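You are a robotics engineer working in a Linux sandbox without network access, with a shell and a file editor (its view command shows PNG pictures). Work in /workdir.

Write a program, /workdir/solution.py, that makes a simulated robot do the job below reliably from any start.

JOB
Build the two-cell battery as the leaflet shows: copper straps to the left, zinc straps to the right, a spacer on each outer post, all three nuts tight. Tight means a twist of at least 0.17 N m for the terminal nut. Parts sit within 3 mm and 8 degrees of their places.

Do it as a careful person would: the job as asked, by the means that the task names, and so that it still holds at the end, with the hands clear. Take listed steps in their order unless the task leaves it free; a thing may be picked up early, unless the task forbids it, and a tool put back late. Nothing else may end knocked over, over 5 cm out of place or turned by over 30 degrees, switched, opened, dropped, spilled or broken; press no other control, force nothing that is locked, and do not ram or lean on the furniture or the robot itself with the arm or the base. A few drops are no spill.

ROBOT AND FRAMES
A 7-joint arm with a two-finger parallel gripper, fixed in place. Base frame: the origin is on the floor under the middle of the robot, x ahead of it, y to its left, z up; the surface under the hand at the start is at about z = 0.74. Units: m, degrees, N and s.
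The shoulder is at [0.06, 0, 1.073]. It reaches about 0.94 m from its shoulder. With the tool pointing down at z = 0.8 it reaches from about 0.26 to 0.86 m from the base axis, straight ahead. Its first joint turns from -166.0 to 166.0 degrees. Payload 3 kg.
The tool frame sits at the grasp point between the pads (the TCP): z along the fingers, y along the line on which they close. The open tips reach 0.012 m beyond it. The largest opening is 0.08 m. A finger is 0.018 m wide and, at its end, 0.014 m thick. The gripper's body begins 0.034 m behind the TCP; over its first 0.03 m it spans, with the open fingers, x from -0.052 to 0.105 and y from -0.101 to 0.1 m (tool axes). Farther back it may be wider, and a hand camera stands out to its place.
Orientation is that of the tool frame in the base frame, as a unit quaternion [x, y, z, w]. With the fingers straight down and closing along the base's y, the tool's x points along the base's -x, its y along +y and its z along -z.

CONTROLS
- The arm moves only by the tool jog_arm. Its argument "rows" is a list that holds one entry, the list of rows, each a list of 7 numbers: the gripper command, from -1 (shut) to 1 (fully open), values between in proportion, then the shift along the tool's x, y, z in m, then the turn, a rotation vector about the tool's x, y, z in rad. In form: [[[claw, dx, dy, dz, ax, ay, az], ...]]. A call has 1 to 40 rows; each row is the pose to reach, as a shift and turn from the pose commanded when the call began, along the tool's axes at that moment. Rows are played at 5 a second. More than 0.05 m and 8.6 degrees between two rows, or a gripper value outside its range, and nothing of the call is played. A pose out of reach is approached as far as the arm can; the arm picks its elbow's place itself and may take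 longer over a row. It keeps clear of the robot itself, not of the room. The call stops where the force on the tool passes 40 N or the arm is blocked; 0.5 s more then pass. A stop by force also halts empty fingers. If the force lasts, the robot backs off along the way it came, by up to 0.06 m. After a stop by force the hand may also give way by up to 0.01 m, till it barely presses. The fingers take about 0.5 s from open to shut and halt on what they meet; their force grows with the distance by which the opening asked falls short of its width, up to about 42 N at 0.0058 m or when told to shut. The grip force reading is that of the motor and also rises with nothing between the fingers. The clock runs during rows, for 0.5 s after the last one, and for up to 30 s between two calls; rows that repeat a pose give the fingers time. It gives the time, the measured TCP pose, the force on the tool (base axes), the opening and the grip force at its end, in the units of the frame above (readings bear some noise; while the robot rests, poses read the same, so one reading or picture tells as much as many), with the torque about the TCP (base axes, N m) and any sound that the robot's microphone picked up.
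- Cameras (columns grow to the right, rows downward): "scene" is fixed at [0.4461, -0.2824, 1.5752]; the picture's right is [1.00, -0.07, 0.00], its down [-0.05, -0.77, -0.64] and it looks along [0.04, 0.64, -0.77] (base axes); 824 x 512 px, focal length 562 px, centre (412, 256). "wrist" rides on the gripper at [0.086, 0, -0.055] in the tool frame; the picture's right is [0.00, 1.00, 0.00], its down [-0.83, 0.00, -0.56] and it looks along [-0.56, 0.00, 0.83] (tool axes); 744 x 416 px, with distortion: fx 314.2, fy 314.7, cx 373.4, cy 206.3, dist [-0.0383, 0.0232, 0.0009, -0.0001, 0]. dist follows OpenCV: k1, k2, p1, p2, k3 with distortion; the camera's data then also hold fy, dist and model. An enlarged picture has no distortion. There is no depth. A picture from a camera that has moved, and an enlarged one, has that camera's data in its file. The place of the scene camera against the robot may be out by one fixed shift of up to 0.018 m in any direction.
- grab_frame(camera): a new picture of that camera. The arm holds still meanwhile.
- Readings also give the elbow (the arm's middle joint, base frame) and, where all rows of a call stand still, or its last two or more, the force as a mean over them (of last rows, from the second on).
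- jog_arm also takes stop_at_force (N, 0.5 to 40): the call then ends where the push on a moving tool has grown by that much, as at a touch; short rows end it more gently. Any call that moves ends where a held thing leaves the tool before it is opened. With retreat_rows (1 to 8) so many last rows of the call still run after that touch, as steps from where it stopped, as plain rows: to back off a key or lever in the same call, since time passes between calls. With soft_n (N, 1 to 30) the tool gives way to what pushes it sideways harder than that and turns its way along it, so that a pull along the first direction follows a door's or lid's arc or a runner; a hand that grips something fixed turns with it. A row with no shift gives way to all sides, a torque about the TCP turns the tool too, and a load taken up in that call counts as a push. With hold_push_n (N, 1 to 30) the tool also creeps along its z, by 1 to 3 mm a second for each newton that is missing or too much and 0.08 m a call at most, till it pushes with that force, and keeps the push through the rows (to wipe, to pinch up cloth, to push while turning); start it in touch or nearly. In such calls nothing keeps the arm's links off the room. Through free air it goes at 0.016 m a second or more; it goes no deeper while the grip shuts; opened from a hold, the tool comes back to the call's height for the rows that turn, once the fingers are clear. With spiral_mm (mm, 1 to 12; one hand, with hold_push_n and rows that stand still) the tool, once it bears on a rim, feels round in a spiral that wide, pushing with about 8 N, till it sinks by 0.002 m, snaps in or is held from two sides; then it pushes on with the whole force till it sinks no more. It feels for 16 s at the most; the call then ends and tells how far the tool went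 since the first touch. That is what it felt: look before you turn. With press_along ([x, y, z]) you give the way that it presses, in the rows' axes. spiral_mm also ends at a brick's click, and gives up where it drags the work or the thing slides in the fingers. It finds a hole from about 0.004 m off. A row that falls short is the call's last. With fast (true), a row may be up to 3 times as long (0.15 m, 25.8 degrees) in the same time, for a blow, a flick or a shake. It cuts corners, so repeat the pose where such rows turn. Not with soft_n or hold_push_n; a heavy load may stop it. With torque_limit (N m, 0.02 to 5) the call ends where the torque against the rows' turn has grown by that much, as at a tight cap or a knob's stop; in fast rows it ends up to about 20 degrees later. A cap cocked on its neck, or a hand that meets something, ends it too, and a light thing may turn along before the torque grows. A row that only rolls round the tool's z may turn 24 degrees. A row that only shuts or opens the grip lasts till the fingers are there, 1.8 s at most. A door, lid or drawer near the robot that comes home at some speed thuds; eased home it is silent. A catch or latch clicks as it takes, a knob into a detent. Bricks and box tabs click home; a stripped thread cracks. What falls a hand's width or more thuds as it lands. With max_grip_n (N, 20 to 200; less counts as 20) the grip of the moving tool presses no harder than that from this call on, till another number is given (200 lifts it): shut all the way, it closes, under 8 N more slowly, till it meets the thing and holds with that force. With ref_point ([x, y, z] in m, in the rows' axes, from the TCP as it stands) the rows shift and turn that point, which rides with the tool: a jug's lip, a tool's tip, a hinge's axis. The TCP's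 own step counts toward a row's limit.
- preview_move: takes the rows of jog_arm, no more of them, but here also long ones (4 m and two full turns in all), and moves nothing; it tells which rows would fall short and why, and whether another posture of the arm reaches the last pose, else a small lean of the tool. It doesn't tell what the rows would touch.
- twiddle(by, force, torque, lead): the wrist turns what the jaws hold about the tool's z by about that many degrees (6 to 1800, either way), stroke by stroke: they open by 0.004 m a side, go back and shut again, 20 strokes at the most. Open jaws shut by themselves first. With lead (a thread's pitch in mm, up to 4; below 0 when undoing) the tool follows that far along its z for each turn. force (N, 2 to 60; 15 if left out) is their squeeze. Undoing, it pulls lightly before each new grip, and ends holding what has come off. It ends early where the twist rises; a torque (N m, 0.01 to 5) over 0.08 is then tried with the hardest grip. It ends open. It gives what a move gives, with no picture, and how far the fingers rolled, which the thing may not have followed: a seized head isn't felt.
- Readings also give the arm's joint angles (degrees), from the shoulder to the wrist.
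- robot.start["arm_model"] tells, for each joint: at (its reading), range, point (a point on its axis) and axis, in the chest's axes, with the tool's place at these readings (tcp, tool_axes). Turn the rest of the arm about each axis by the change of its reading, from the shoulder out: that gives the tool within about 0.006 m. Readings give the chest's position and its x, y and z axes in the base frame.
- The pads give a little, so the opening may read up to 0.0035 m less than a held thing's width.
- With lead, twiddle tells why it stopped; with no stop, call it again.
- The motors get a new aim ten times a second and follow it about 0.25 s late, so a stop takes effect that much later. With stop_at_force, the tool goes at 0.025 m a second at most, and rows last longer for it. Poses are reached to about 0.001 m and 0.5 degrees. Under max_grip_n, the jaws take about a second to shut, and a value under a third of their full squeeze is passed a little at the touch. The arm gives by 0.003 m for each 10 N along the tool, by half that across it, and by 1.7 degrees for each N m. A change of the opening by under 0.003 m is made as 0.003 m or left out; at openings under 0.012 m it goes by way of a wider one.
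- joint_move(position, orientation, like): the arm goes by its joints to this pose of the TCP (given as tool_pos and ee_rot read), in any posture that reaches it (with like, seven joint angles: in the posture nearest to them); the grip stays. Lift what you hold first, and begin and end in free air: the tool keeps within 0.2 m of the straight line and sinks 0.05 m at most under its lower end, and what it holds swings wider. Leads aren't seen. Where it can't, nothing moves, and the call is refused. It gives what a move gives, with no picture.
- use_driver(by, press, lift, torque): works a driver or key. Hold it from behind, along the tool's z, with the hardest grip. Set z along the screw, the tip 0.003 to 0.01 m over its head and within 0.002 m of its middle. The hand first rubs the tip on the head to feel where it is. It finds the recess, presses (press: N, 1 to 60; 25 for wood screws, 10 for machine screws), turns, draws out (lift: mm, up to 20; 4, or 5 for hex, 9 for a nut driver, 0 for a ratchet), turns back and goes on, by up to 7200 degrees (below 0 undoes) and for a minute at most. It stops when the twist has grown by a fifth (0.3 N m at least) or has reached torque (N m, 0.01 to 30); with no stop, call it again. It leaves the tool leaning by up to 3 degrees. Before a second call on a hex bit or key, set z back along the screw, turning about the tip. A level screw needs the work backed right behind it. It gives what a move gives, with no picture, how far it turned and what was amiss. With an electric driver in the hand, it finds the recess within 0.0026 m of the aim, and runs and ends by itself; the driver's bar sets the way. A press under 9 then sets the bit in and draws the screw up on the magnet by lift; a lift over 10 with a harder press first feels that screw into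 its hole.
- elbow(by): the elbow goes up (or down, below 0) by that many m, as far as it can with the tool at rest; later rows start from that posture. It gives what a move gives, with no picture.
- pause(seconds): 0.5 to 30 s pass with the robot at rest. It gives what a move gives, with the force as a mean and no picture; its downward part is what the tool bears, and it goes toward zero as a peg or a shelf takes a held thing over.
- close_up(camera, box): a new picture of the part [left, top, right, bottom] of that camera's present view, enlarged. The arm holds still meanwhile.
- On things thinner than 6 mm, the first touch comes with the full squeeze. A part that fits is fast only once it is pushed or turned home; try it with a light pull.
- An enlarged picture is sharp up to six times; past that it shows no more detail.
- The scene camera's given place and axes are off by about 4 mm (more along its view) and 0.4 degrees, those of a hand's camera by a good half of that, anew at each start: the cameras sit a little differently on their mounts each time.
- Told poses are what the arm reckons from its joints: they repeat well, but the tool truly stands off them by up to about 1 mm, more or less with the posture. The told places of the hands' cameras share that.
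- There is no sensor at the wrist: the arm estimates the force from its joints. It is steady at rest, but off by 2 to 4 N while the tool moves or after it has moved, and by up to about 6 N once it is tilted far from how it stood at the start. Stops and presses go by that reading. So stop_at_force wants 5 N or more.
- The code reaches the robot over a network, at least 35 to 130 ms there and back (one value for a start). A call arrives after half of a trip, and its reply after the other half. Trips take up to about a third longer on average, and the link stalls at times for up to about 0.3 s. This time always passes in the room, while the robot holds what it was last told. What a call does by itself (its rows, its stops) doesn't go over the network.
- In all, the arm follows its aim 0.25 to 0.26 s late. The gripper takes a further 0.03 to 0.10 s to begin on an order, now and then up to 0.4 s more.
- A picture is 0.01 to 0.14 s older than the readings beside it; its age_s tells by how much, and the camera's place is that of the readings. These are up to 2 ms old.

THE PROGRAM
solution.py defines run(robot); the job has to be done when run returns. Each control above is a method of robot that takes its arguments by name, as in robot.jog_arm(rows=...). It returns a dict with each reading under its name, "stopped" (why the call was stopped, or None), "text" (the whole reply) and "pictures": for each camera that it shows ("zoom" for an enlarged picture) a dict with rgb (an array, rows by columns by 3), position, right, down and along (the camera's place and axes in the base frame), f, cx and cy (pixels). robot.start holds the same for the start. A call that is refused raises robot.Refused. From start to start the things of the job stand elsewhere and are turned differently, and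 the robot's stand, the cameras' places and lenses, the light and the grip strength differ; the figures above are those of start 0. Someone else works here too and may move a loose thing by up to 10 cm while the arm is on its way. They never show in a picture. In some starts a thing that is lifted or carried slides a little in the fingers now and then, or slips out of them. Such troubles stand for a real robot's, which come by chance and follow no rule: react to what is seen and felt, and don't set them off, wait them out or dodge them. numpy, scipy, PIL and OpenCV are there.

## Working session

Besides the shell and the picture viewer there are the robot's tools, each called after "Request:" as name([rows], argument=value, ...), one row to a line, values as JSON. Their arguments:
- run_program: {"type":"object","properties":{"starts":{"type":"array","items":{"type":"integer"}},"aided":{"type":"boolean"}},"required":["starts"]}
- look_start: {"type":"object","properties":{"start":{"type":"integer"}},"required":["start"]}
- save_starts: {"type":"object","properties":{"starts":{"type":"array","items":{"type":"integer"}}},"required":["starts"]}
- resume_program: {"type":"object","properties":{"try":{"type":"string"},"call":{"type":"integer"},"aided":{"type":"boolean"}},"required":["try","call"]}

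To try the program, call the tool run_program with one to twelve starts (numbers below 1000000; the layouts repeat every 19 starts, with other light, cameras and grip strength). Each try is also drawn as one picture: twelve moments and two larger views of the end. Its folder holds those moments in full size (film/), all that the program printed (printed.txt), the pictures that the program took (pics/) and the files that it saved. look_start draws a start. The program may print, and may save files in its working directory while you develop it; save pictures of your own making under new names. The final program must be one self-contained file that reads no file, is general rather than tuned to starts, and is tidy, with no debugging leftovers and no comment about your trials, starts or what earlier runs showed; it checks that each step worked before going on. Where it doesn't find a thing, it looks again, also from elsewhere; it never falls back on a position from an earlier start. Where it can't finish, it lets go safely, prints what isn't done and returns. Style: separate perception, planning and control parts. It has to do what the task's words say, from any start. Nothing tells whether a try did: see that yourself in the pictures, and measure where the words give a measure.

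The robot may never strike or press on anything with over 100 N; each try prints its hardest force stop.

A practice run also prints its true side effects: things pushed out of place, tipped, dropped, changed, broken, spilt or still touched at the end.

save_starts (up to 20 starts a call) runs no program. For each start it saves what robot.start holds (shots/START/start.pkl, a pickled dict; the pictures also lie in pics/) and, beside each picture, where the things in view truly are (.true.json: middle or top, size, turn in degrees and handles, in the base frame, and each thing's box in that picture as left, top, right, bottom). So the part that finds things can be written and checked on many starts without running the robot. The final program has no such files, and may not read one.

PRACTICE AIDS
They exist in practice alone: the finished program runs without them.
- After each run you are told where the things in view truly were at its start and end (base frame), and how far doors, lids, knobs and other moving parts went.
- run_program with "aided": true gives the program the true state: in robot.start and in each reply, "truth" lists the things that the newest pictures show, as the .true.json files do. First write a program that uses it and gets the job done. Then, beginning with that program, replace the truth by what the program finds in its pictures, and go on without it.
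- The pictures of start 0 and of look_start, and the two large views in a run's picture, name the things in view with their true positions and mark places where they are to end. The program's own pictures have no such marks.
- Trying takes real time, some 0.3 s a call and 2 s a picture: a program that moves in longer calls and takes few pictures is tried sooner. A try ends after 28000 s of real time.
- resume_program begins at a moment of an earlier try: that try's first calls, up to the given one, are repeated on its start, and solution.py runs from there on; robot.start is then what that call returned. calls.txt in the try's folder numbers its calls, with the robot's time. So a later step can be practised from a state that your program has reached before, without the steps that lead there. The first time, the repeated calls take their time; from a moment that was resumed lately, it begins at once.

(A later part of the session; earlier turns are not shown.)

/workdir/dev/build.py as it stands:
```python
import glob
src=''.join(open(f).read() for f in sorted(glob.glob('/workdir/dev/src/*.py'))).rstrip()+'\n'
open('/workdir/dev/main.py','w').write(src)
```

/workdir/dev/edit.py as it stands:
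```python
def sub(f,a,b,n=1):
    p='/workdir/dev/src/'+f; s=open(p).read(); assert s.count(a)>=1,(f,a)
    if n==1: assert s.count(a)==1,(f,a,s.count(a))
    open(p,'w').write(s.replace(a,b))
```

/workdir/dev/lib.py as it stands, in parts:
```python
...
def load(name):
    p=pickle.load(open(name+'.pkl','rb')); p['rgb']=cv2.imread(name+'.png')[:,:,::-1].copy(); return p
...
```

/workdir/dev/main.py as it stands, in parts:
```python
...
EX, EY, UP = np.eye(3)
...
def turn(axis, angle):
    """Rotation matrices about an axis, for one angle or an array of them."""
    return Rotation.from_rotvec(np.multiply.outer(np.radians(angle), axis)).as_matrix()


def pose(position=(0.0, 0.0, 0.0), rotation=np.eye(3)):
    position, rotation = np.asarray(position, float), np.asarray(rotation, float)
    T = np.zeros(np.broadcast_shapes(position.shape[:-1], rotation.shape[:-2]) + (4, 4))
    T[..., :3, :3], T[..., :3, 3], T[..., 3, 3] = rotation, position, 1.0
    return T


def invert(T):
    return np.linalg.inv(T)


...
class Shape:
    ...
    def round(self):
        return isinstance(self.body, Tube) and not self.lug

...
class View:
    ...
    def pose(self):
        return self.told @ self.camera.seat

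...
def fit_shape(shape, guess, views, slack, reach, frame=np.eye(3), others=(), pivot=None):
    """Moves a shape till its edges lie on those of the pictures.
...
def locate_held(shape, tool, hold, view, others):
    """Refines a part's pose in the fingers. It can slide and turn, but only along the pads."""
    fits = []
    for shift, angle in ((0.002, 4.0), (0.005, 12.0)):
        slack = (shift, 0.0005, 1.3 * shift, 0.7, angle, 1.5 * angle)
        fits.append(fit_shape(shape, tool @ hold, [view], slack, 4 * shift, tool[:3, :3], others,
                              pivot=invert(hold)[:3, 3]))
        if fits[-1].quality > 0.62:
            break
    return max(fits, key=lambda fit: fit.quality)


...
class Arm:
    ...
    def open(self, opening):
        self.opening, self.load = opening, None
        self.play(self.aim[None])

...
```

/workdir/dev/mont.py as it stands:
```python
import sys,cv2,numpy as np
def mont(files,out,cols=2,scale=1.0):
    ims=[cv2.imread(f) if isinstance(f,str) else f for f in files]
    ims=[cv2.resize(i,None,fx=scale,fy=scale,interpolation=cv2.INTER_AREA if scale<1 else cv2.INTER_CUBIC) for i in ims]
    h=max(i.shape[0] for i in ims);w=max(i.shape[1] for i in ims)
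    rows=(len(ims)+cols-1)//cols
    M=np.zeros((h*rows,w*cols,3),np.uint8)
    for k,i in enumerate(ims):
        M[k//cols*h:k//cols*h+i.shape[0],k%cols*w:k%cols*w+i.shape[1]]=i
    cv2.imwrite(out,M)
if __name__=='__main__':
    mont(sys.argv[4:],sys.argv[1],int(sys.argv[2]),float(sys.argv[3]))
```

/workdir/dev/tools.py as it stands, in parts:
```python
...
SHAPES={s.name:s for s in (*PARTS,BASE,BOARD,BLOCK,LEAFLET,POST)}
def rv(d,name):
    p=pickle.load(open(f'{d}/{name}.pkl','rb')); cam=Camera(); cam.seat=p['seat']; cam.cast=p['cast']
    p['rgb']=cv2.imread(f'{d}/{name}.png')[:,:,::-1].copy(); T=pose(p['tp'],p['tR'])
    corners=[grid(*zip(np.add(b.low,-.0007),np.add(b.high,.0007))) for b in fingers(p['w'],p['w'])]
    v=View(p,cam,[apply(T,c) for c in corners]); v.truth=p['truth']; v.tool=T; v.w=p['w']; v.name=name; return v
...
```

```bash
cd /workdir; cat dev/harness.py; cat dev/sum.sh dev/lg.sh; ls runs
```

```text
"""Development wrapper: logs calls, saves views, logs fits against the truth."""
import sys,time,pickle,cv2,numpy as np,os,resource,traceback
sys.path.insert(0,'/workdir/dev')
cv2.setNumThreads(1)
np.set_printoptions(precision=4,suppress=True,linewidth=200)
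OUT=sys.stdout
DROP={}; MOCK=None; TILT=0
class Spy:
    def __init__(s,robot): s.r=robot; s.start=robot.start; s.Refused=robot.Refused; s.n=0; s.last=robot.start; s.truth=robot.start.get('truth'); s.t=robot.start['t']; s.armed=False; s.rng=np.random.default_rng(int(abs(sum(robot.start['joint angles']))*10)+int(robot.start['pictures']['wrist']['f']*100))
    def __getattr__(s,name):
        f=getattr(s.r,name)
        def call(**kw):
            if name=='jog_arm' and s.armed and len(kw)==1 and len(kw['rows'][0])>8:
                s.armed=False; rows=kw['rows'][0]; w=s.last['width']
                far=np.linalg.norm(np.array(rows)[:,1:4],axis=1)
                k=int(np.argmax(far>min(s.rng.choice([.05,.06,.07,.08] if TILT else [.03,.05,.07,.09,.11,.12]),far.max()-1e-6)))
                k=min(k,len(rows)-4); claw=min(1,2*(w+.012)/.08-1)
                print('INJECT at',far[k].round(3))
                if TILT:
                    from scipy.spatial.transform import Rotation as R
                    x=rows[k]; R0=R.from_rotvec(x[4:])
                    tl=[[x[0]]+x[1:4]+(R0*R.from_rotvec([0,np.radians(a),0])).as_rotvec().tolist() for a in np.arange(1,5)*TILT/4]
                    r=f(rows=[rows[:k+1]+tl+[[claw]+tl[-1][1:]]*4+[[-1]+tl[-1][1:]]*3]); s.n+=1; s.last=r
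                else: r=f(rows=[rows[:k]+[[claw]+x[1:] for x in rows[k:k+3]]+[[-1]+rows[k+2][1:]]*3]); s.n+=1; s.last=r
                r=dict(r); r['stopped']='the held thing left the tool'; return r
            r=f(**kw); s.n+=1
            if 'tool_pos' in r: s.last=r
            if r.get('truth'): s.truth=r['truth']
            if name not in('close_up','preview_move'):
                o={k:v for k,v in kw.items() if k!='rows'}
                extra={k:v for k,v in r.items() if k not in STD}
                o.pop('press_along',0)
                print('#%d %s n=%d %s t=%.0f p=%s F=%s M=%.2f g=%.0f w=%.4f j=%s %s %s'%(s.n,name[:3],len(kw.get('rows',[[]])[0]),o or '',r['t'],r['tool_pos'],r['wrist_force'],r['moment'][2],r['grip_force'],r['width'],[round(j) for j in r['joint angles']],'STOP '+r['stopped'] if r['stopped'] else '',extra or ''))
            return r
        return call
STD={'stopped','text','t','tool_pos','ee_rot','wrist_force','moment','width','grip_force','joint angles','elbow','chest position','chest axes','pictures','truth','scene','wrist','mean force',"joints allow a turn about the tool's z of"}
TN={'jar':'battery jar','copper sleeve':'copper sleeve','porous pot':'porous pot','zinc rod':'zinc rod','spacer':'spacer washer','nut':'terminal nut','parts board':'parts board','rod block':'rod block','leaflet':'leaflet'}
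def mm(v): return '['+' '.join('%.1f'%(1000*x) for x in v)+']'
def setup(M,robot):
    sys.stdout=open('log.txt','w',buffering=1)
    spy=Spy(robot); look=M.Arm.look; count=[0]
    def logged(self,points=None):
        v=look(self,points); v.name='v%03d'%count[0]; count[0]+=1
        cv2.imwrite(v.name+'.png',v.rgb[:,:,::-1],[cv2.IMWRITE_PNG_COMPRESSION,1])
        pickle.dump(dict(position=v.told[:3,3],right=v.told[:3,0],down=v.told[:3,1],along=v.told[:3,2],f=v.f,cx=v.centre[0]+.5,cy=v.centre[1]+.5,tp=self.tool[:3,3],tR=self.tool[:3,:3],w=self.width,truth=spy.truth,seat=self.camera.seat,cast=self.camera.cast),open(v.name+'.pkl','wb'))
        print('#%d look %s f=%.0f'%(spy.n,v.name,v.f)); return v
    M.Arm.look=logged
    def versus(shape,T):
        c=[t for t in spy.truth or [] if t['name']==TN.get(shape.name)]
        if not c: return ''
        P=M.apply(T,shape.hull); mid=(P.min(0)+P.max(0))/2
        if shape.lug and M.lean(T)<10: mid=M.apply(T,(shape.hull.min(0)+shape.hull.max(0))/2)
        t=min(c,key=lambda t:np.linalg.norm(mid-t['centre']))
        s='TRUTH d=%s tilt %s'%(mm(mid-t['centre']),t['tilt'])
        if shape.lug: s+=' dyaw %.1f'%M.wrap(M.bearing(T[:3,0])-t['yaw']-(180 if shape is M.SLEEVE else 0))
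        return s
    depth=[0]; fits=[]
    def traced(name):
        f=getattr(M,name)
        def g(*a,**k):
            depth[0]+=1
            try: r=f(*a,**k)
            finally: depth[0]-=1
            if depth[0]==0:
                shape=a[0]
                if name=='search':
                    print('  search',shape.name,'anyhow' if len(a)>4 and a[4] else '',' | '.join('q%.2f s%.1f %s l%.0f %s'%(x.quality,x.seen,x.pose[:3,3].round(3),M.lean(x.pose),versus(shape,x.pose)) for x in r[:5]))
                elif name!='calibrate':
                    guess,views=(a[1]@a[2],[a[3]]) if name=='locate_held' else (a[1],a[2])
                    d=M.invert(guess)@r.pose
                    fits.append((name,shape.name,[v.name for v in views],guess,r.pose,r.quality,r.seen,[(s.name,T) for s,T in (k.get('others') or (a[-1] if name!='fit_shape' else []))]))
                    pickle.dump(fits,open('fits.pkl','wb'))
                    print('  %s %s q%.2f s%.2f moved %s rot %s lean %.1f %s'%(name,shape.name,r.quality,r.seen,mm(M.apply(r.pose,shape.middle)-M.apply(guess,shape.middle)),np.degrees(M.Rotation.from_matrix(d[:3,:3]).as_rotvec()).round(1),M.lean(r.pose),versus(shape,r.pose)))
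            return r
        setattr(M,name,g)
    for n in('search','locate','locate_held','fit_shape','calibrate'): traced(n)
    choose=M.Builder.choose
    def chosen(self,seat):
        sc=self.scene
        pickle.dump(dict(table=sc.table,size=sc.table_size,things=[(t.shape.name,t.pose) for t in sc.things],settled=[t.settled for t in sc.things],sockets=sc.sockets,seat=self.arm.camera.seat,cast=self.arm.camera.cast),open('scene.pkl' if not os.path.exists('scene.pkl') else 'scene_%d.pkl'%spy.n,'wb'))
        out=t=choose(self,seat); direct=t.seat is seat; a,b=t.part.pose@t.grip,t.target@t.grip
        print('== %s %s cost %.1f depth %.4f off %.4f tilt %.0f/%.0f roll %.0f/%.0f r %.2f at %s  [%s]'%(seat.name,'direct' if direct else 'STAGE %s %.0f>%.0f'%(t.part.shape.name,M.lean(t.part.pose),M.lean(t.target)),t.cost,t.part.shape.body.high-t.grip[2,3]+.012,M.span(t.grip[:3,3],0),180-M.lean(a),180-M.lean(b),*[M.swing_and_yaw(x)[1]-M.azimuth(x[:3,3]) for x in (a,b)],M.span(a[:3,3],M.SHOULDER),t.part.pose[:3,3].round(3),usage()))
        return out
    M.Builder.choose=chosen
    push=M.Builder.push
    def pushed(self,part):
        print('== %s PUSH'%self.todo[0].name,part.pose[:3,3].round(3),'lean %.0f'%M.lean(part.pose)); return push(self,part)
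    M.Builder.push=pushed
    sits=M.sits
    def sat(part,seat,base):
        r=sits(part,seat,base); off=M.invert(base@seat.pose)@part.pose
        if sys._getframe(1).f_code.co_name!='fill': return r
        print('  SITS' if r else '  NOT SEATED',seat.name,mm(off[:3,3]),'lean %.1f yaw %.1f'%(M.lean(off),M.bearing(off[:3,0]) if part.shape.lug else 0)); return r
    M.sits=sat
    pick=M.Builder.pick; done=set()
    def picked(self,transfer):
        pick(self,transfer); seat=self.todo[0].name
        if seat not in done and spy.rng.random()<DROP.get(transfer.part.shape.name,0): spy.armed=True
        done.add(seat)
    M.Builder.pick=picked
    if MOCK:
        tighten=M.Builder.tighten
        M.Builder.tighten=lambda self,nut,seat: tighten(self,nut,seat) if seat.name in MOCK else True
    def say(*a):
        print('!!',*a); print(*a,file=OUT)
    M.print=say
    return spy
T0=time.time()
def usage():
    u=resource.getrusage(resource.RUSAGE_SELF); return 'real %.0f cpu %.0f s %.0f MB'%(time.time()-T0,u.ru_utime+u.ru_stime,u.ru_maxrss/1024)
def run(M,robot):
    spy=setup(M,robot)
    try: M.run(spy)
    except Exception:
        traceback.print_exc(file=sys.stdout); raise
    finally: print('END',usage()); print(usage(),'sim',spy.last['t'],file=OUT)
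#!/bin/bash
# sum.sh run... : plans and setbacks in brief
for r in "$@"; do echo "--- $r"; awk '/^== /{printf "%s%s%s", (n++?" | ":""), substr($2,1,1) substr($3,1,3), ($0~/STAGE/?"*":"")} /hold_push/{printf " GROPE"} /^!! /{printf " <%s>", substr($0,index($0,":")+2,28)} /locate_held/{h++} /^== /{h=0} /locate_held/&&h>2{printf "+"} END{print ""}' runs/$r/log.txt; done
#!/bin/bash
# lg.sh run from-pattern nlines : compact log excerpt
grep -A$3 -m1 -E "$2" runs/$1/log.txt | sed -e "s/{'stop_at_force': 8.0}/feel/" -e 's/ j=\[[^]]*\]//' -e 's/STOP stopped in/STOP/' -e 's/: the force on the tool changed by as much.*/ touch/' -e 's/, / /g' | cut -c1-${4:-170}
002_start0
004_start0
005_start9
006_start0
007_start0
008_start0
009_start1
009_start12
009_start14
009_start5
009_start7
009_start9
010_start19
010_start21
010_start22
010_start23
010_start24
010_start25
010_start27
010_start29
011_start19
011_start23
012_start0
013_start38
013_start39
013_start43
013_start47
013_start50
013_start56
014_start10
014_start2
014_start3
014_start4
014_start6
014_start8
015_start4
016_start8
017_start40
017_start42
017_start45
017_start49
017_start52
017_start55
018_start40
019_start40
020_start59
020_start61
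020_start63
020_start65
020_start67
020_start68
021_start59
021_start61
021_start65
021_start67
021_start70
021_start72
022_start101
022_start103
022_start105
022_start108
022_start97
022_start99
023_start102
023_start106
023_start107
023_start110
023_start111
023_start113
023_start115
023_start124
024_start113
025_start113
026_start106
026_start131
026_start132
026_start135
027_start132
028_start138
028_start142
028_start144
028_start145
028_start147
028_start148
028_start150
028_start151
```

```bash
cd /workdir; grep -n -B6 -A14 "locate_held copper sleeve q0.3" runs/028_start138/log.txt | cut -c1-200; cat dev/refit.py | head -50
```

```text
77-  locate copper sleeve q0.81 s0.83 moved [0.1 0.1 -0.7] rot [0.2 0.3 1. ] lean 0.1 TRUTH d=[-1.3 -0.8 0.1] tilt 0 dyaw 0.2
78-#55 jog n=3  t=146 p=[0.3697, 0.5511, 0.8652] F=[0.3, -0.3, 0.8] M=-0.03 g=0 w=0.0592 j=[60, 30, 1, 109, 0, 41, 6]  
79-#56 jog n=15 {'stop_at_force': 8.0} t=150 p=[0.3697, 0.5515, 0.8095] F=[-0.2, -1.2, 1.5] M=-0.11 g=0 w=0.0592 j=[61, 36, 0, 108, 1, 36, 6]  
80-#57 jog n=1 {'max_grip_n': 22.0} t=151 p=[0.3697, 0.5515, 0.8096] F=[0.1, -1.0, 2.1] M=-0.12 g=20 w=0.0484 j=[61, 36, -1, 108, 1, 36, 6]  
81-#58 jog n=25  t=157 p=[0.5631, 0.5213, 0.9484] F=[0.4, -0.5, 0.1] M=-0.04 g=20 w=0.0484 j=[58, 39, -16, 80, 12, 62, 70]  
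82-#59 look v017 f=493
83:  locate_held copper sleeve q0.37 s0.70 moved [-0.3 -0.1 -5.4] rot [-0.4  1.   0.1] lean 0.9 TRUTH d=[-0.7 1.5 -0.3] tilt 1 dyaw -5.8
84-!! left copper sleeve: the part is not where it was gripped
85-#60 jog n=20  t=162 p=[0.351, 0.5532, 0.9485] F=[0.2, -0.1, -0.9] M=-0.02 g=20 w=0.0484 j=[58, 21, 5, 109, -2, 50, -23]  
86-#61 jog n=6  t=164 p=[0.2917, 0.5612, 0.9488] F=[-0.1, -1.0, 0.2] M=-0.03 g=20 w=0.0484 j=[56, 19, 12, 113, -5, 49, -49]  
87-#62 look v018 f=493
88-  locate_held copper sleeve q0.85 s0.70 moved [-0.8 0.8 -5.1] rot [-0.1  1.2  6.6] lean 1.1 TRUTH d=[-0.8 -0.4 0.3] tilt 1 dyaw 0.7
89-#63 jog n=5  t=166 p=[0.2917, 0.5618, 0.9541] F=[0.4, -0.4, -0.6] M=-0.04 g=20 w=0.0484 j=[57, 18, 11, 112, -6, 50, -42]  
90-#64 jog n=2  t=166 p=[0.2923, 0.5624, 0.954] F=[-0.7, -1.7, -0.1] M=-0.01 g=20 w=0.0484 j=[57, 19, 11, 112, -6, 51, -42]  
91-#65 jog n=30 {'stop_at_force': 8.0} t=173 p=[0.2923, 0.5616, 0.82] F=[-0.2, -1.1, 1.0] M=0.11 g=20 w=0.0484 j=[60, 32, 8, 113, -8, 36, -40]  
92-#66 jog n=15 {'stop_at_force': 8.0} t=176 p=[0.2925, 0.562, 0.8148] F=[0.1, -0.8, 0.3] M=0.09 g=20 w=0.0484 j=[60, 33, 8, 113, -9, 35, -40] STOP stopped in row 13: the force on the tool changed by 
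93-#67 jog n=1  t=177 p=[0.2925, 0.562, 0.8148] F=[0.3, -0.4, -0.1] M=0.08 g=0 w=0.0592 j=[60, 33, 8, 113, -9, 35, -40]  
94-#68 jog n=10 {'stop_at_force': 8.0} t=180 p=[0.292, 0.5621, 0.8443] F=[0.1, -0.9, 0.1] M=-0.05 g=0 w=0.0592 j=[59, 29, 9, 114, -8, 38, -40]  
95-#69 jog n=4  t=181 p=[0.2914, 0.5633, 0.8696] F=[-1.1, -2.1, -0.3] M=-0.05 g=0 w=0.0800 j=[59, 27, 9, 114, -8, 41, -40]  
96-#70 look v019 f=645
97-  locate copper sleeve q0.87 s0.85 moved [0.3 -0.4 0.4] rot [-0.   0.2 -0. ] lean 0.2 TRUTH d=[-1.6 -1.0 0.3] tilt 0 dyaw -0.0
# refit.py kind run... : repeats single-view fits with the present code; error against truth along / across the ray
import sys; sys.path.insert(0,'/workdir/dev')
from tools import *
def err(shape,T,v):
    c=[t for t in v.truth or [] if NAMES.get(t['name']) is shape]
    P=apply(T,shape.hull); mid=(P.min(0)+P.max(0))/2
    if shape.lug and lean(T)<10: mid=apply(T,(shape.hull.min(0)+shape.hull.max(0))/2)
    t=min(c,key=lambda t:np.linalg.norm(mid-t['centre'])); d=1000*(mid-t['centre'])
    return np.r_[d@unit(mid-v.eye),d[2],np.linalg.norm(d)],t
if __name__=='__main__':
  stats={}
  for d in sys.argv[2:]:
    d='/workdir/runs/'+d
    for k,s,vs,g,T,q,se,o in pickle.load(open(d+'/fits.pkl','rb')):
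        if len(vs)!=1 or SHAPES[s] not in PARTS: continue
        v=rv(d,vs[0]); sh=SHAPES[s]; o=[(SHAPES[n],P) for n,P in o]
        if v.f<320: continue
        f=locate_held(sh,v.tool,invert(v.tool)@g,v,o) if k=='locate_held' else locate(sh,g,[v],o)
        (e0,t),(e1,t)=err(sh,T,v),err(sh,f.pose,v)
        if sys.argv[1]=='v' or e1[2]>2: print(d[-7:],vs[0],k,s,'f%.0f q%.2f->%.2f'%(v.f,q,f.quality),e0.round(1),e1.round(1),'lean %.1f true %s'%(lean(f.pose),t['tilt']))
        if e1[2]<3: stats.setdefault((s,k),[]).append(np.r_[q,f.quality,e0,e1])
  for k,a in sorted(stats.items()): print(k,len(a),np.mean(a,0).round(2))
```

```bash
cd /workdir; for r in runs/02[0-8]*; do [ -f $r/log.txt ] && grep -H "locate_held" $r/log.txt | awk '{for(i=1;i<=NF;i++) if($i ~ /^q0\./){q=substr($i,2)+0; if(q<0.56) print}}' ; done | cut -c1-190
```

```text
runs/028_start138/log.txt:  locate_held copper sleeve q0.37 s0.70 moved [-0.3 -0.1 -5.4] rot [-0.4  1.   0.1] lean 0.9 TRUTH d=[-0.7 1.5 -0.3] tilt 1 dyaw -5.8
```

```bash
cd /workdir; cat > /tmp/lh.py <<'E'
import sys; sys.path.insert(0,'/workdir/dev')
from tools import *
d='/workdir/runs/028_start138'
for k,s,vs,g,T,q,se,o in pickle.load(open(d+'/fits.pkl','rb')):
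    if k!='locate_held' or vs[0] not in('v017','v018'): continue
    v=rv(d,vs[0]); sh=SHAPES[s]; o=[(SHAPES[n],P) for n,P in o]
    tool=v.tool; hold=invert(tool)@g
    guess=g
    for shift,angle in ((0.002,4.0),(0.005,12.0),(0.002,12.0),(0.002,12.0)):
        slack=(shift,0.0005,1.3*shift,0.7,angle,1.5*angle)
        f=fit_shape(sh,guess,[v],slack,4*shift,tool[:3,:3],o,pivot=invert(hold)[:3,3])
        print(vs,shift,angle,'q%.2f'%f.quality,np.degrees(Rotation.from_matrix((invert(g)@f.pose)[:3,:3]).as_rotvec()).round(1))
        if shift==0.005: guess=f.pose
    for a in (-8,8):
        gg=tool@pose(rotation=turn(UP,a))@hold
        for shift,angle in ((0.005,12.0),):
            slack=(shift,0.0005,1.3*shift,0.7,angle,1.5*angle)
            f=fit_shape(sh,gg,[v],slack,4*shift,tool[:3,:3],o,pivot=invert(hold)[:3,3])
            print(vs,'yaw',a,'q%.2f'%f.quality,np.degrees(Rotation.from_matrix((invert(g)@f.pose)[:3,:3]).as_rotvec()).round(1))
E
python /tmp/lh.py
```

```text
['v017'] 0.002 4.0 q0.33 [-0.1  0.3 -4.4]
['v017'] 0.005 12.0 q0.37 [-0.4  1.   0.1]
['v017'] 0.002 12.0 q0.74 [-0.4  1.2  6.7]
['v017'] 0.002 12.0 q0.74 [-0.4  1.2  6.7]
['v017'] yaw -8 q0.74 [-0.4  1.2  6.7]
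['v017'] yaw 8 q0.37 [-0.6  0.8 -8. ]
['v018'] 0.002 4.0 q0.49 [-0.3  0.9  1. ]
['v018'] 0.005 12.0 q0.85 [-0.1  1.2  6.6]
['v018'] 0.002 12.0 q0.85 [-0.1  1.2  6.6]
['v018'] 0.002 12.0 q0.85 [-0.1  1.2  6.6]
['v018'] yaw -8 q0.85 [-0.1  1.2  6.6]
['v018'] yaw 8 q0.45 [-0.4  0.9 -5.7]
```

```bash
cd /workdir/dev; cp -r src src_v4; python - <<'E'
from edit import sub
sub('35_search.py','''    fits = []
    for shift, angle in ((0.002, 4.0), (0.005, 12.0)):
        slack = (shift, 0.0005, 1.3 * shift, 0.7, angle, 1.5 * angle)
        fits.append(fit_shape(shape, tool @ hold, [view], slack, 4 * shift, tool[:3, :3], others,
                              pivot=invert(hold)[:3, 3]))
''','''    fits = []
    for shift, angle, afresh in ((0.002, 4.0, True), (0.005, 12.0, True), (0.002, 12.0, False)):
        guess = tool @ hold if afresh else fits[-1].pose
        slack = (shift, 0.0005, 1.3 * shift, 0.7, angle, 1.5 * angle)
        fits.append(fit_shape(shape, guess, [view], slack, 4 * shift, tool[:3, :3], others,
                              pivot=invert(hold)[:3, 3]))
''')
E
cd ..; python dev/build.py; awk 'length>100' dev/main.py; python dev/refit.py s 028_start138 028_start142 | tail -20
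cat > solution.py <<'E'
import sys; sys.path.insert(0,'/workdir/dev')
import harness, main
harness.DROP={'jar':0.12,'copper sleeve':0.2,'porous pot':0.2,'spacer':0.25,'zinc rod':0.25,'nut':0.2}
harness.MOCK=['middle nut']
def run(robot): harness.run(main,robot)
E
```

```text
tart142 v060 locate nut f1413 q0.76->0.76 [0.4 0.9 2.4] [0.4 0.9 2.4] lean 89.9 true 90
tart142 v060 locate nut f1413 q0.62->0.62 [0.6 0.9 2.8] [0.6 0.9 2.8] lean 90.0 true 90
tart142 v062 locate nut f1418 q0.60->0.60 [2.4 0.4 4.5] [2.4 0.4 4.5] lean 90.3 true 90
tart142 v063 locate nut f1723 q0.40->0.40 [-1.3  0.9  3.5] [-1.3  0.9  3.5] lean 80.7 true 90
tart142 v066 locate nut f1738 q0.51->0.51 [-1.6  4.   4.5] [-1.6  4.   4.5] lean 175.9 true 0
tart142 v067 locate nut f1301 q0.47->0.47 [-2.5  4.4  4.5] [-2.5  4.4  4.5] lean 179.5 true 0
tart142 v068 locate nut f1305 q0.50->0.50 [-3.2  5.   5. ] [-3.2  5.   5. ] lean 179.6 true 0
tart142 v069 locate nut f1304 q0.50->0.50 [-2.8  4.6  4.7] [-2.8  4.6  4.7] lean 179.5 true 0
('copper sleeve', 'locate') 10 [ 0.8   0.8  -0.56  0.37  1.38 -0.56  0.37  1.38]
('copper sleeve', 'locate_held') 10 [ 0.72  0.75 -0.62  0.17  1.19 -0.67  0.18  1.23]
('jar', 'locate') 8 [ 0.83  0.83 -0.23  0.57  1.31 -0.23  0.57  1.31]
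('jar', 'locate_held') 4 [0.79 0.79 0.37 0.57 1.63 0.37 0.57 1.63]
('nut', 'locate') 34 [ 0.8   0.8  -0.12  0.57  1.35 -0.12  0.57  1.35]
('nut', 'locate_held') 13 [0.82 0.82 0.06 0.6  1.11 0.06 0.6  1.11]
('porous pot', 'locate') 16 [ 0.87  0.87 -0.42  0.78  1.65 -0.42  0.78  1.65]
('porous pot', 'locate_held') 4 [0.77 0.77 0.18 0.82 1.71 0.18 0.82 1.71]
('spacer', 'locate') 8 [ 0.87  0.87 -0.23  0.35  1.44 -0.23  0.35  1.44]
('spacer', 'locate_held') 8 [ 0.84  0.84 -0.38  0.67  1.28 -0.38  0.67  1.28]
('zinc rod', 'locate') 8 [ 0.79  0.79 -0.69  0.35  1.68 -0.69  0.35  1.68]
('zinc rod', 'locate_held') 8 [ 0.81  0.81 -0.62  0.25  1.53 -0.62  0.25  1.53]
```

```bash
cd /workdir; grep -n -A95 -m1 "^== .*STAGE nut" runs/028_start142/log.txt | grep -v "^[0-9]*-#[0-9]* jog" | cut -c1-190; grep -n "^== \|^!!" runs/028_start142/log.txt | tail -12 | cut -c1-170
```

```text
527:== right nut STAGE nut 91>90 cost 20.5 depth 0.0135 off 0.0020 tilt 1/0 roll 5/30 r 0.53 at [0.457 0.333 0.753]  [real 1334 cpu 75 s 386 MB]
529-#411 look v060 f=1413
530-  locate nut q0.76 s0.87 moved [-0.2 -0.5 -0.5] rot [ 1.2 -0.6  0. ] lean 89.9 TRUTH d=[0.6 2.2 0.9] tilt 90
531-  locate nut q0.62 s0.89 moved [-0.0 -0.0 0.0] rot [-0.  -0.1  0. ] lean 90.0 TRUTH d=[1.0 2.4 0.9] tilt 90
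536-#416 look v061 f=1001
537-  locate_held nut q0.61 s0.60 moved [0.4 -0.2 -0.3] rot [-0.4  0.3 -0. ] lean 90.2 TRUTH d=[-0.3 0.7 0.7] tilt 90
547-#426 look v062 f=1418
548-  locate nut q0.74 s0.87 moved [-1.0 0.3 0.8] rot [ 0.  -0.2  0. ] lean 89.8 TRUTH d=[-0.4 0.5 0.3] tilt 90
549-  locate nut q0.60 s0.89 moved [0.0 -0.1 0.1] rot [-0.   0.1  0. ] lean 90.3 TRUTH d=[-0.4 4.4 0.4] tilt 90
550-== right nut direct cost 6.3 depth 0.0152 off 0.0044 tilt 45/45 roll 30/32 r 0.48 at [0.301 0.409 0.752]  [real 1379 cpu 77 s 386 MB]
552-#428 look v063 f=1723
553-  locate nut q0.84 s0.93 moved [0.1 0.8 0.4] rot [-0.   0.2 -0. ] lean 90.0 TRUTH d=[-0.3 1.3 0.7] tilt 90
554-  locate nut q0.40 s0.91 moved [-0.0 -1.6 0.1] rot [ 0.5 -9.3 -0.1] lean 80.7 TRUTH d=[-0.3 3.4 0.9] tilt 90
559-#433 look v064 f=1292
560-  locate_held nut q0.86 s0.67 moved [1.0 1.6 -0.9] rot [ 0.   0.4 -0.1] lean 1.0 TRUTH d=[-0.2 0.5 0.6] tilt 1
563-#436 look v065 f=715
564-  locate_held nut q0.89 s0.67 moved [-0.0 0.3 0.1] rot [0.1 0.  0. ] lean 0.6 TRUTH d=[-0.0 0.6 0.2] tilt 1
565-  fit_shape post q0.55 s0.24 moved [-0.4 0.3 0.7] rot [ 0. -0. -0.] lean 0.4 
572-#443 look v066 f=1738
573-  locate nut q0.87 s0.93 moved [-1.0 -1.8 1.0] rot [-0.1 -0.3  0. ] lean 0.1 TRUTH d=[-0.9 -0.6 0.8] tilt 0
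574-  locate nut q0.51 s0.82 moved [1.8 -1.3 -0.7] rot [-0.3 -4.  -0.2] lean 175.9 TRUTH d=[0.9 -1.8 4.0] tilt 0
575-  SITS right nut [0.6 -1.9 0.9] lean 0.3 yaw 0.0
576-  SITS right nut [0.6 -1.9 0.9] lean 0.3 yaw 0.0
579-#446 twi n=0 {'by': 1800.0, 'force': 15.0, 'torque': 0.15, 'lead': 1.0} t=1346 p=[0.6344, 0.3102, 0.8699] F=[-0.6, 0.0, -1.1] M=-0.02 g=0 w=0.0350 j=[49, 35, -23, 103, 18, 46, 119]  {'fi
584-#451 look v067 f=1301
585-  locate nut q0.80 s0.85 moved [0.7 1.6 0.5] rot [-0.1  0.  -0. ] lean 0.1 TRUTH d=[-0.2 1.0 0.5] tilt 0
586-  locate nut q0.47 s0.87 moved [0.0 -0.0 -0.0] rot [-0.3 -0.3  0. ] lean 179.5 TRUTH d=[-0.2 1.0 4.4] tilt 0
589-#454 twi n=0 {'by': 1800.0, 'force': 15.0, 'torque': 0.15, 'lead': 1.0} t=1428 p=[0.6343, 0.3103, 0.867] F=[-1.0, -1.1, -2.6] M=0.15 g=0 w=0.0350 j=[18, 33, 11, 104, -9, 44, -26] STOP th
593-#458 look v068 f=1305
594-  locate nut q0.82 s0.85 moved [-0.1 -0.0 0.8] rot [ 0.1 -0.1 -0. ] lean 0.0 TRUTH d=[-0.3 1.0 0.8] tilt 0
595-  locate nut q0.50 s0.87 moved [0.2 -0.1 0.2] rot [-0.4 -0.2 -0. ] lean 179.6 TRUTH d=[-0.1 0.9 5.0] tilt 0
100:== right copper sleeve direct cost 4.6 depth 0.0116 off 0.0027 tilt 10/10 roll -84/-62 r 0.71 at [0.595 0.462 0.74 ]  [real 315 cpu 43 s 386 MB]
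125:== left porous pot direct cost 1.3 depth 0.0105 off 0.0000 tilt 0/0 roll 38/93 r 0.62 at [0.64  0.229 0.741]  [real 360 cpu 48 s 386 MB]
148:== right porous pot direct cost 1.3 depth 0.0105 off 0.0000 tilt 0/0 roll 11/102 r 0.71 at [0.653 0.395 0.741]  [real 402 cpu 51 s 386 MB]
171:== left spacer direct cost 1.9 depth 0.0055 off 0.0000 tilt 0/0 roll 28/44 r 0.55 at [0.588 0.164 0.757]  [real 445 cpu 55 s 386 MB]
197:== right spacer direct cost 1.9 depth 0.0055 off 0.0000 tilt 0/0 roll 23/47 r 0.53 at [0.551 0.198 0.757]  [real 484 cpu 57 s 386 MB]
223:== left zinc rod direct cost 0.2 depth 0.0180 off 0.0000 tilt 0/0 roll 114/93 r 0.75 at [0.761 0.274 0.745]  [real 519 cpu 59 s 386 MB]
249:== right zinc rod direct cost 0.9 depth 0.0166 off 0.0003 tilt 10/10 roll 112/102 r 0.80 at [0.797 0.312 0.745]  [real 560 cpu 60 s 386 MB]
273:== left nut direct cost 0.5 depth 0.0130 off 0.0030 tilt 0/0 roll 30/88 r 0.43 at [0.416 0.238 0.741]  [real 601 cpu 65 s 386 MB]
401:== middle nut direct cost 0.5 depth 0.0105 off 0.0030 tilt 0/0 roll 42/98 r 0.50 at [0.475 0.268 0.748]  [real 973 cpu 70 s 386 MB]
527:== right nut STAGE nut 91>90 cost 20.5 depth 0.0135 off 0.0020 tilt 1/0 roll 5/30 r 0.53 at [0.457 0.333 0.753]  [real 1334 cpu 75 s 386 MB]
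550:== right nut direct cost 6.3 depth 0.0152 off 0.0044 tilt 45/45 roll 30/32 r 0.48 at [0.301 0.409 0.752]  [real 1379 cpu 77 s 386 MB]
680:!! The battery is built and its three nuts are tight.
```

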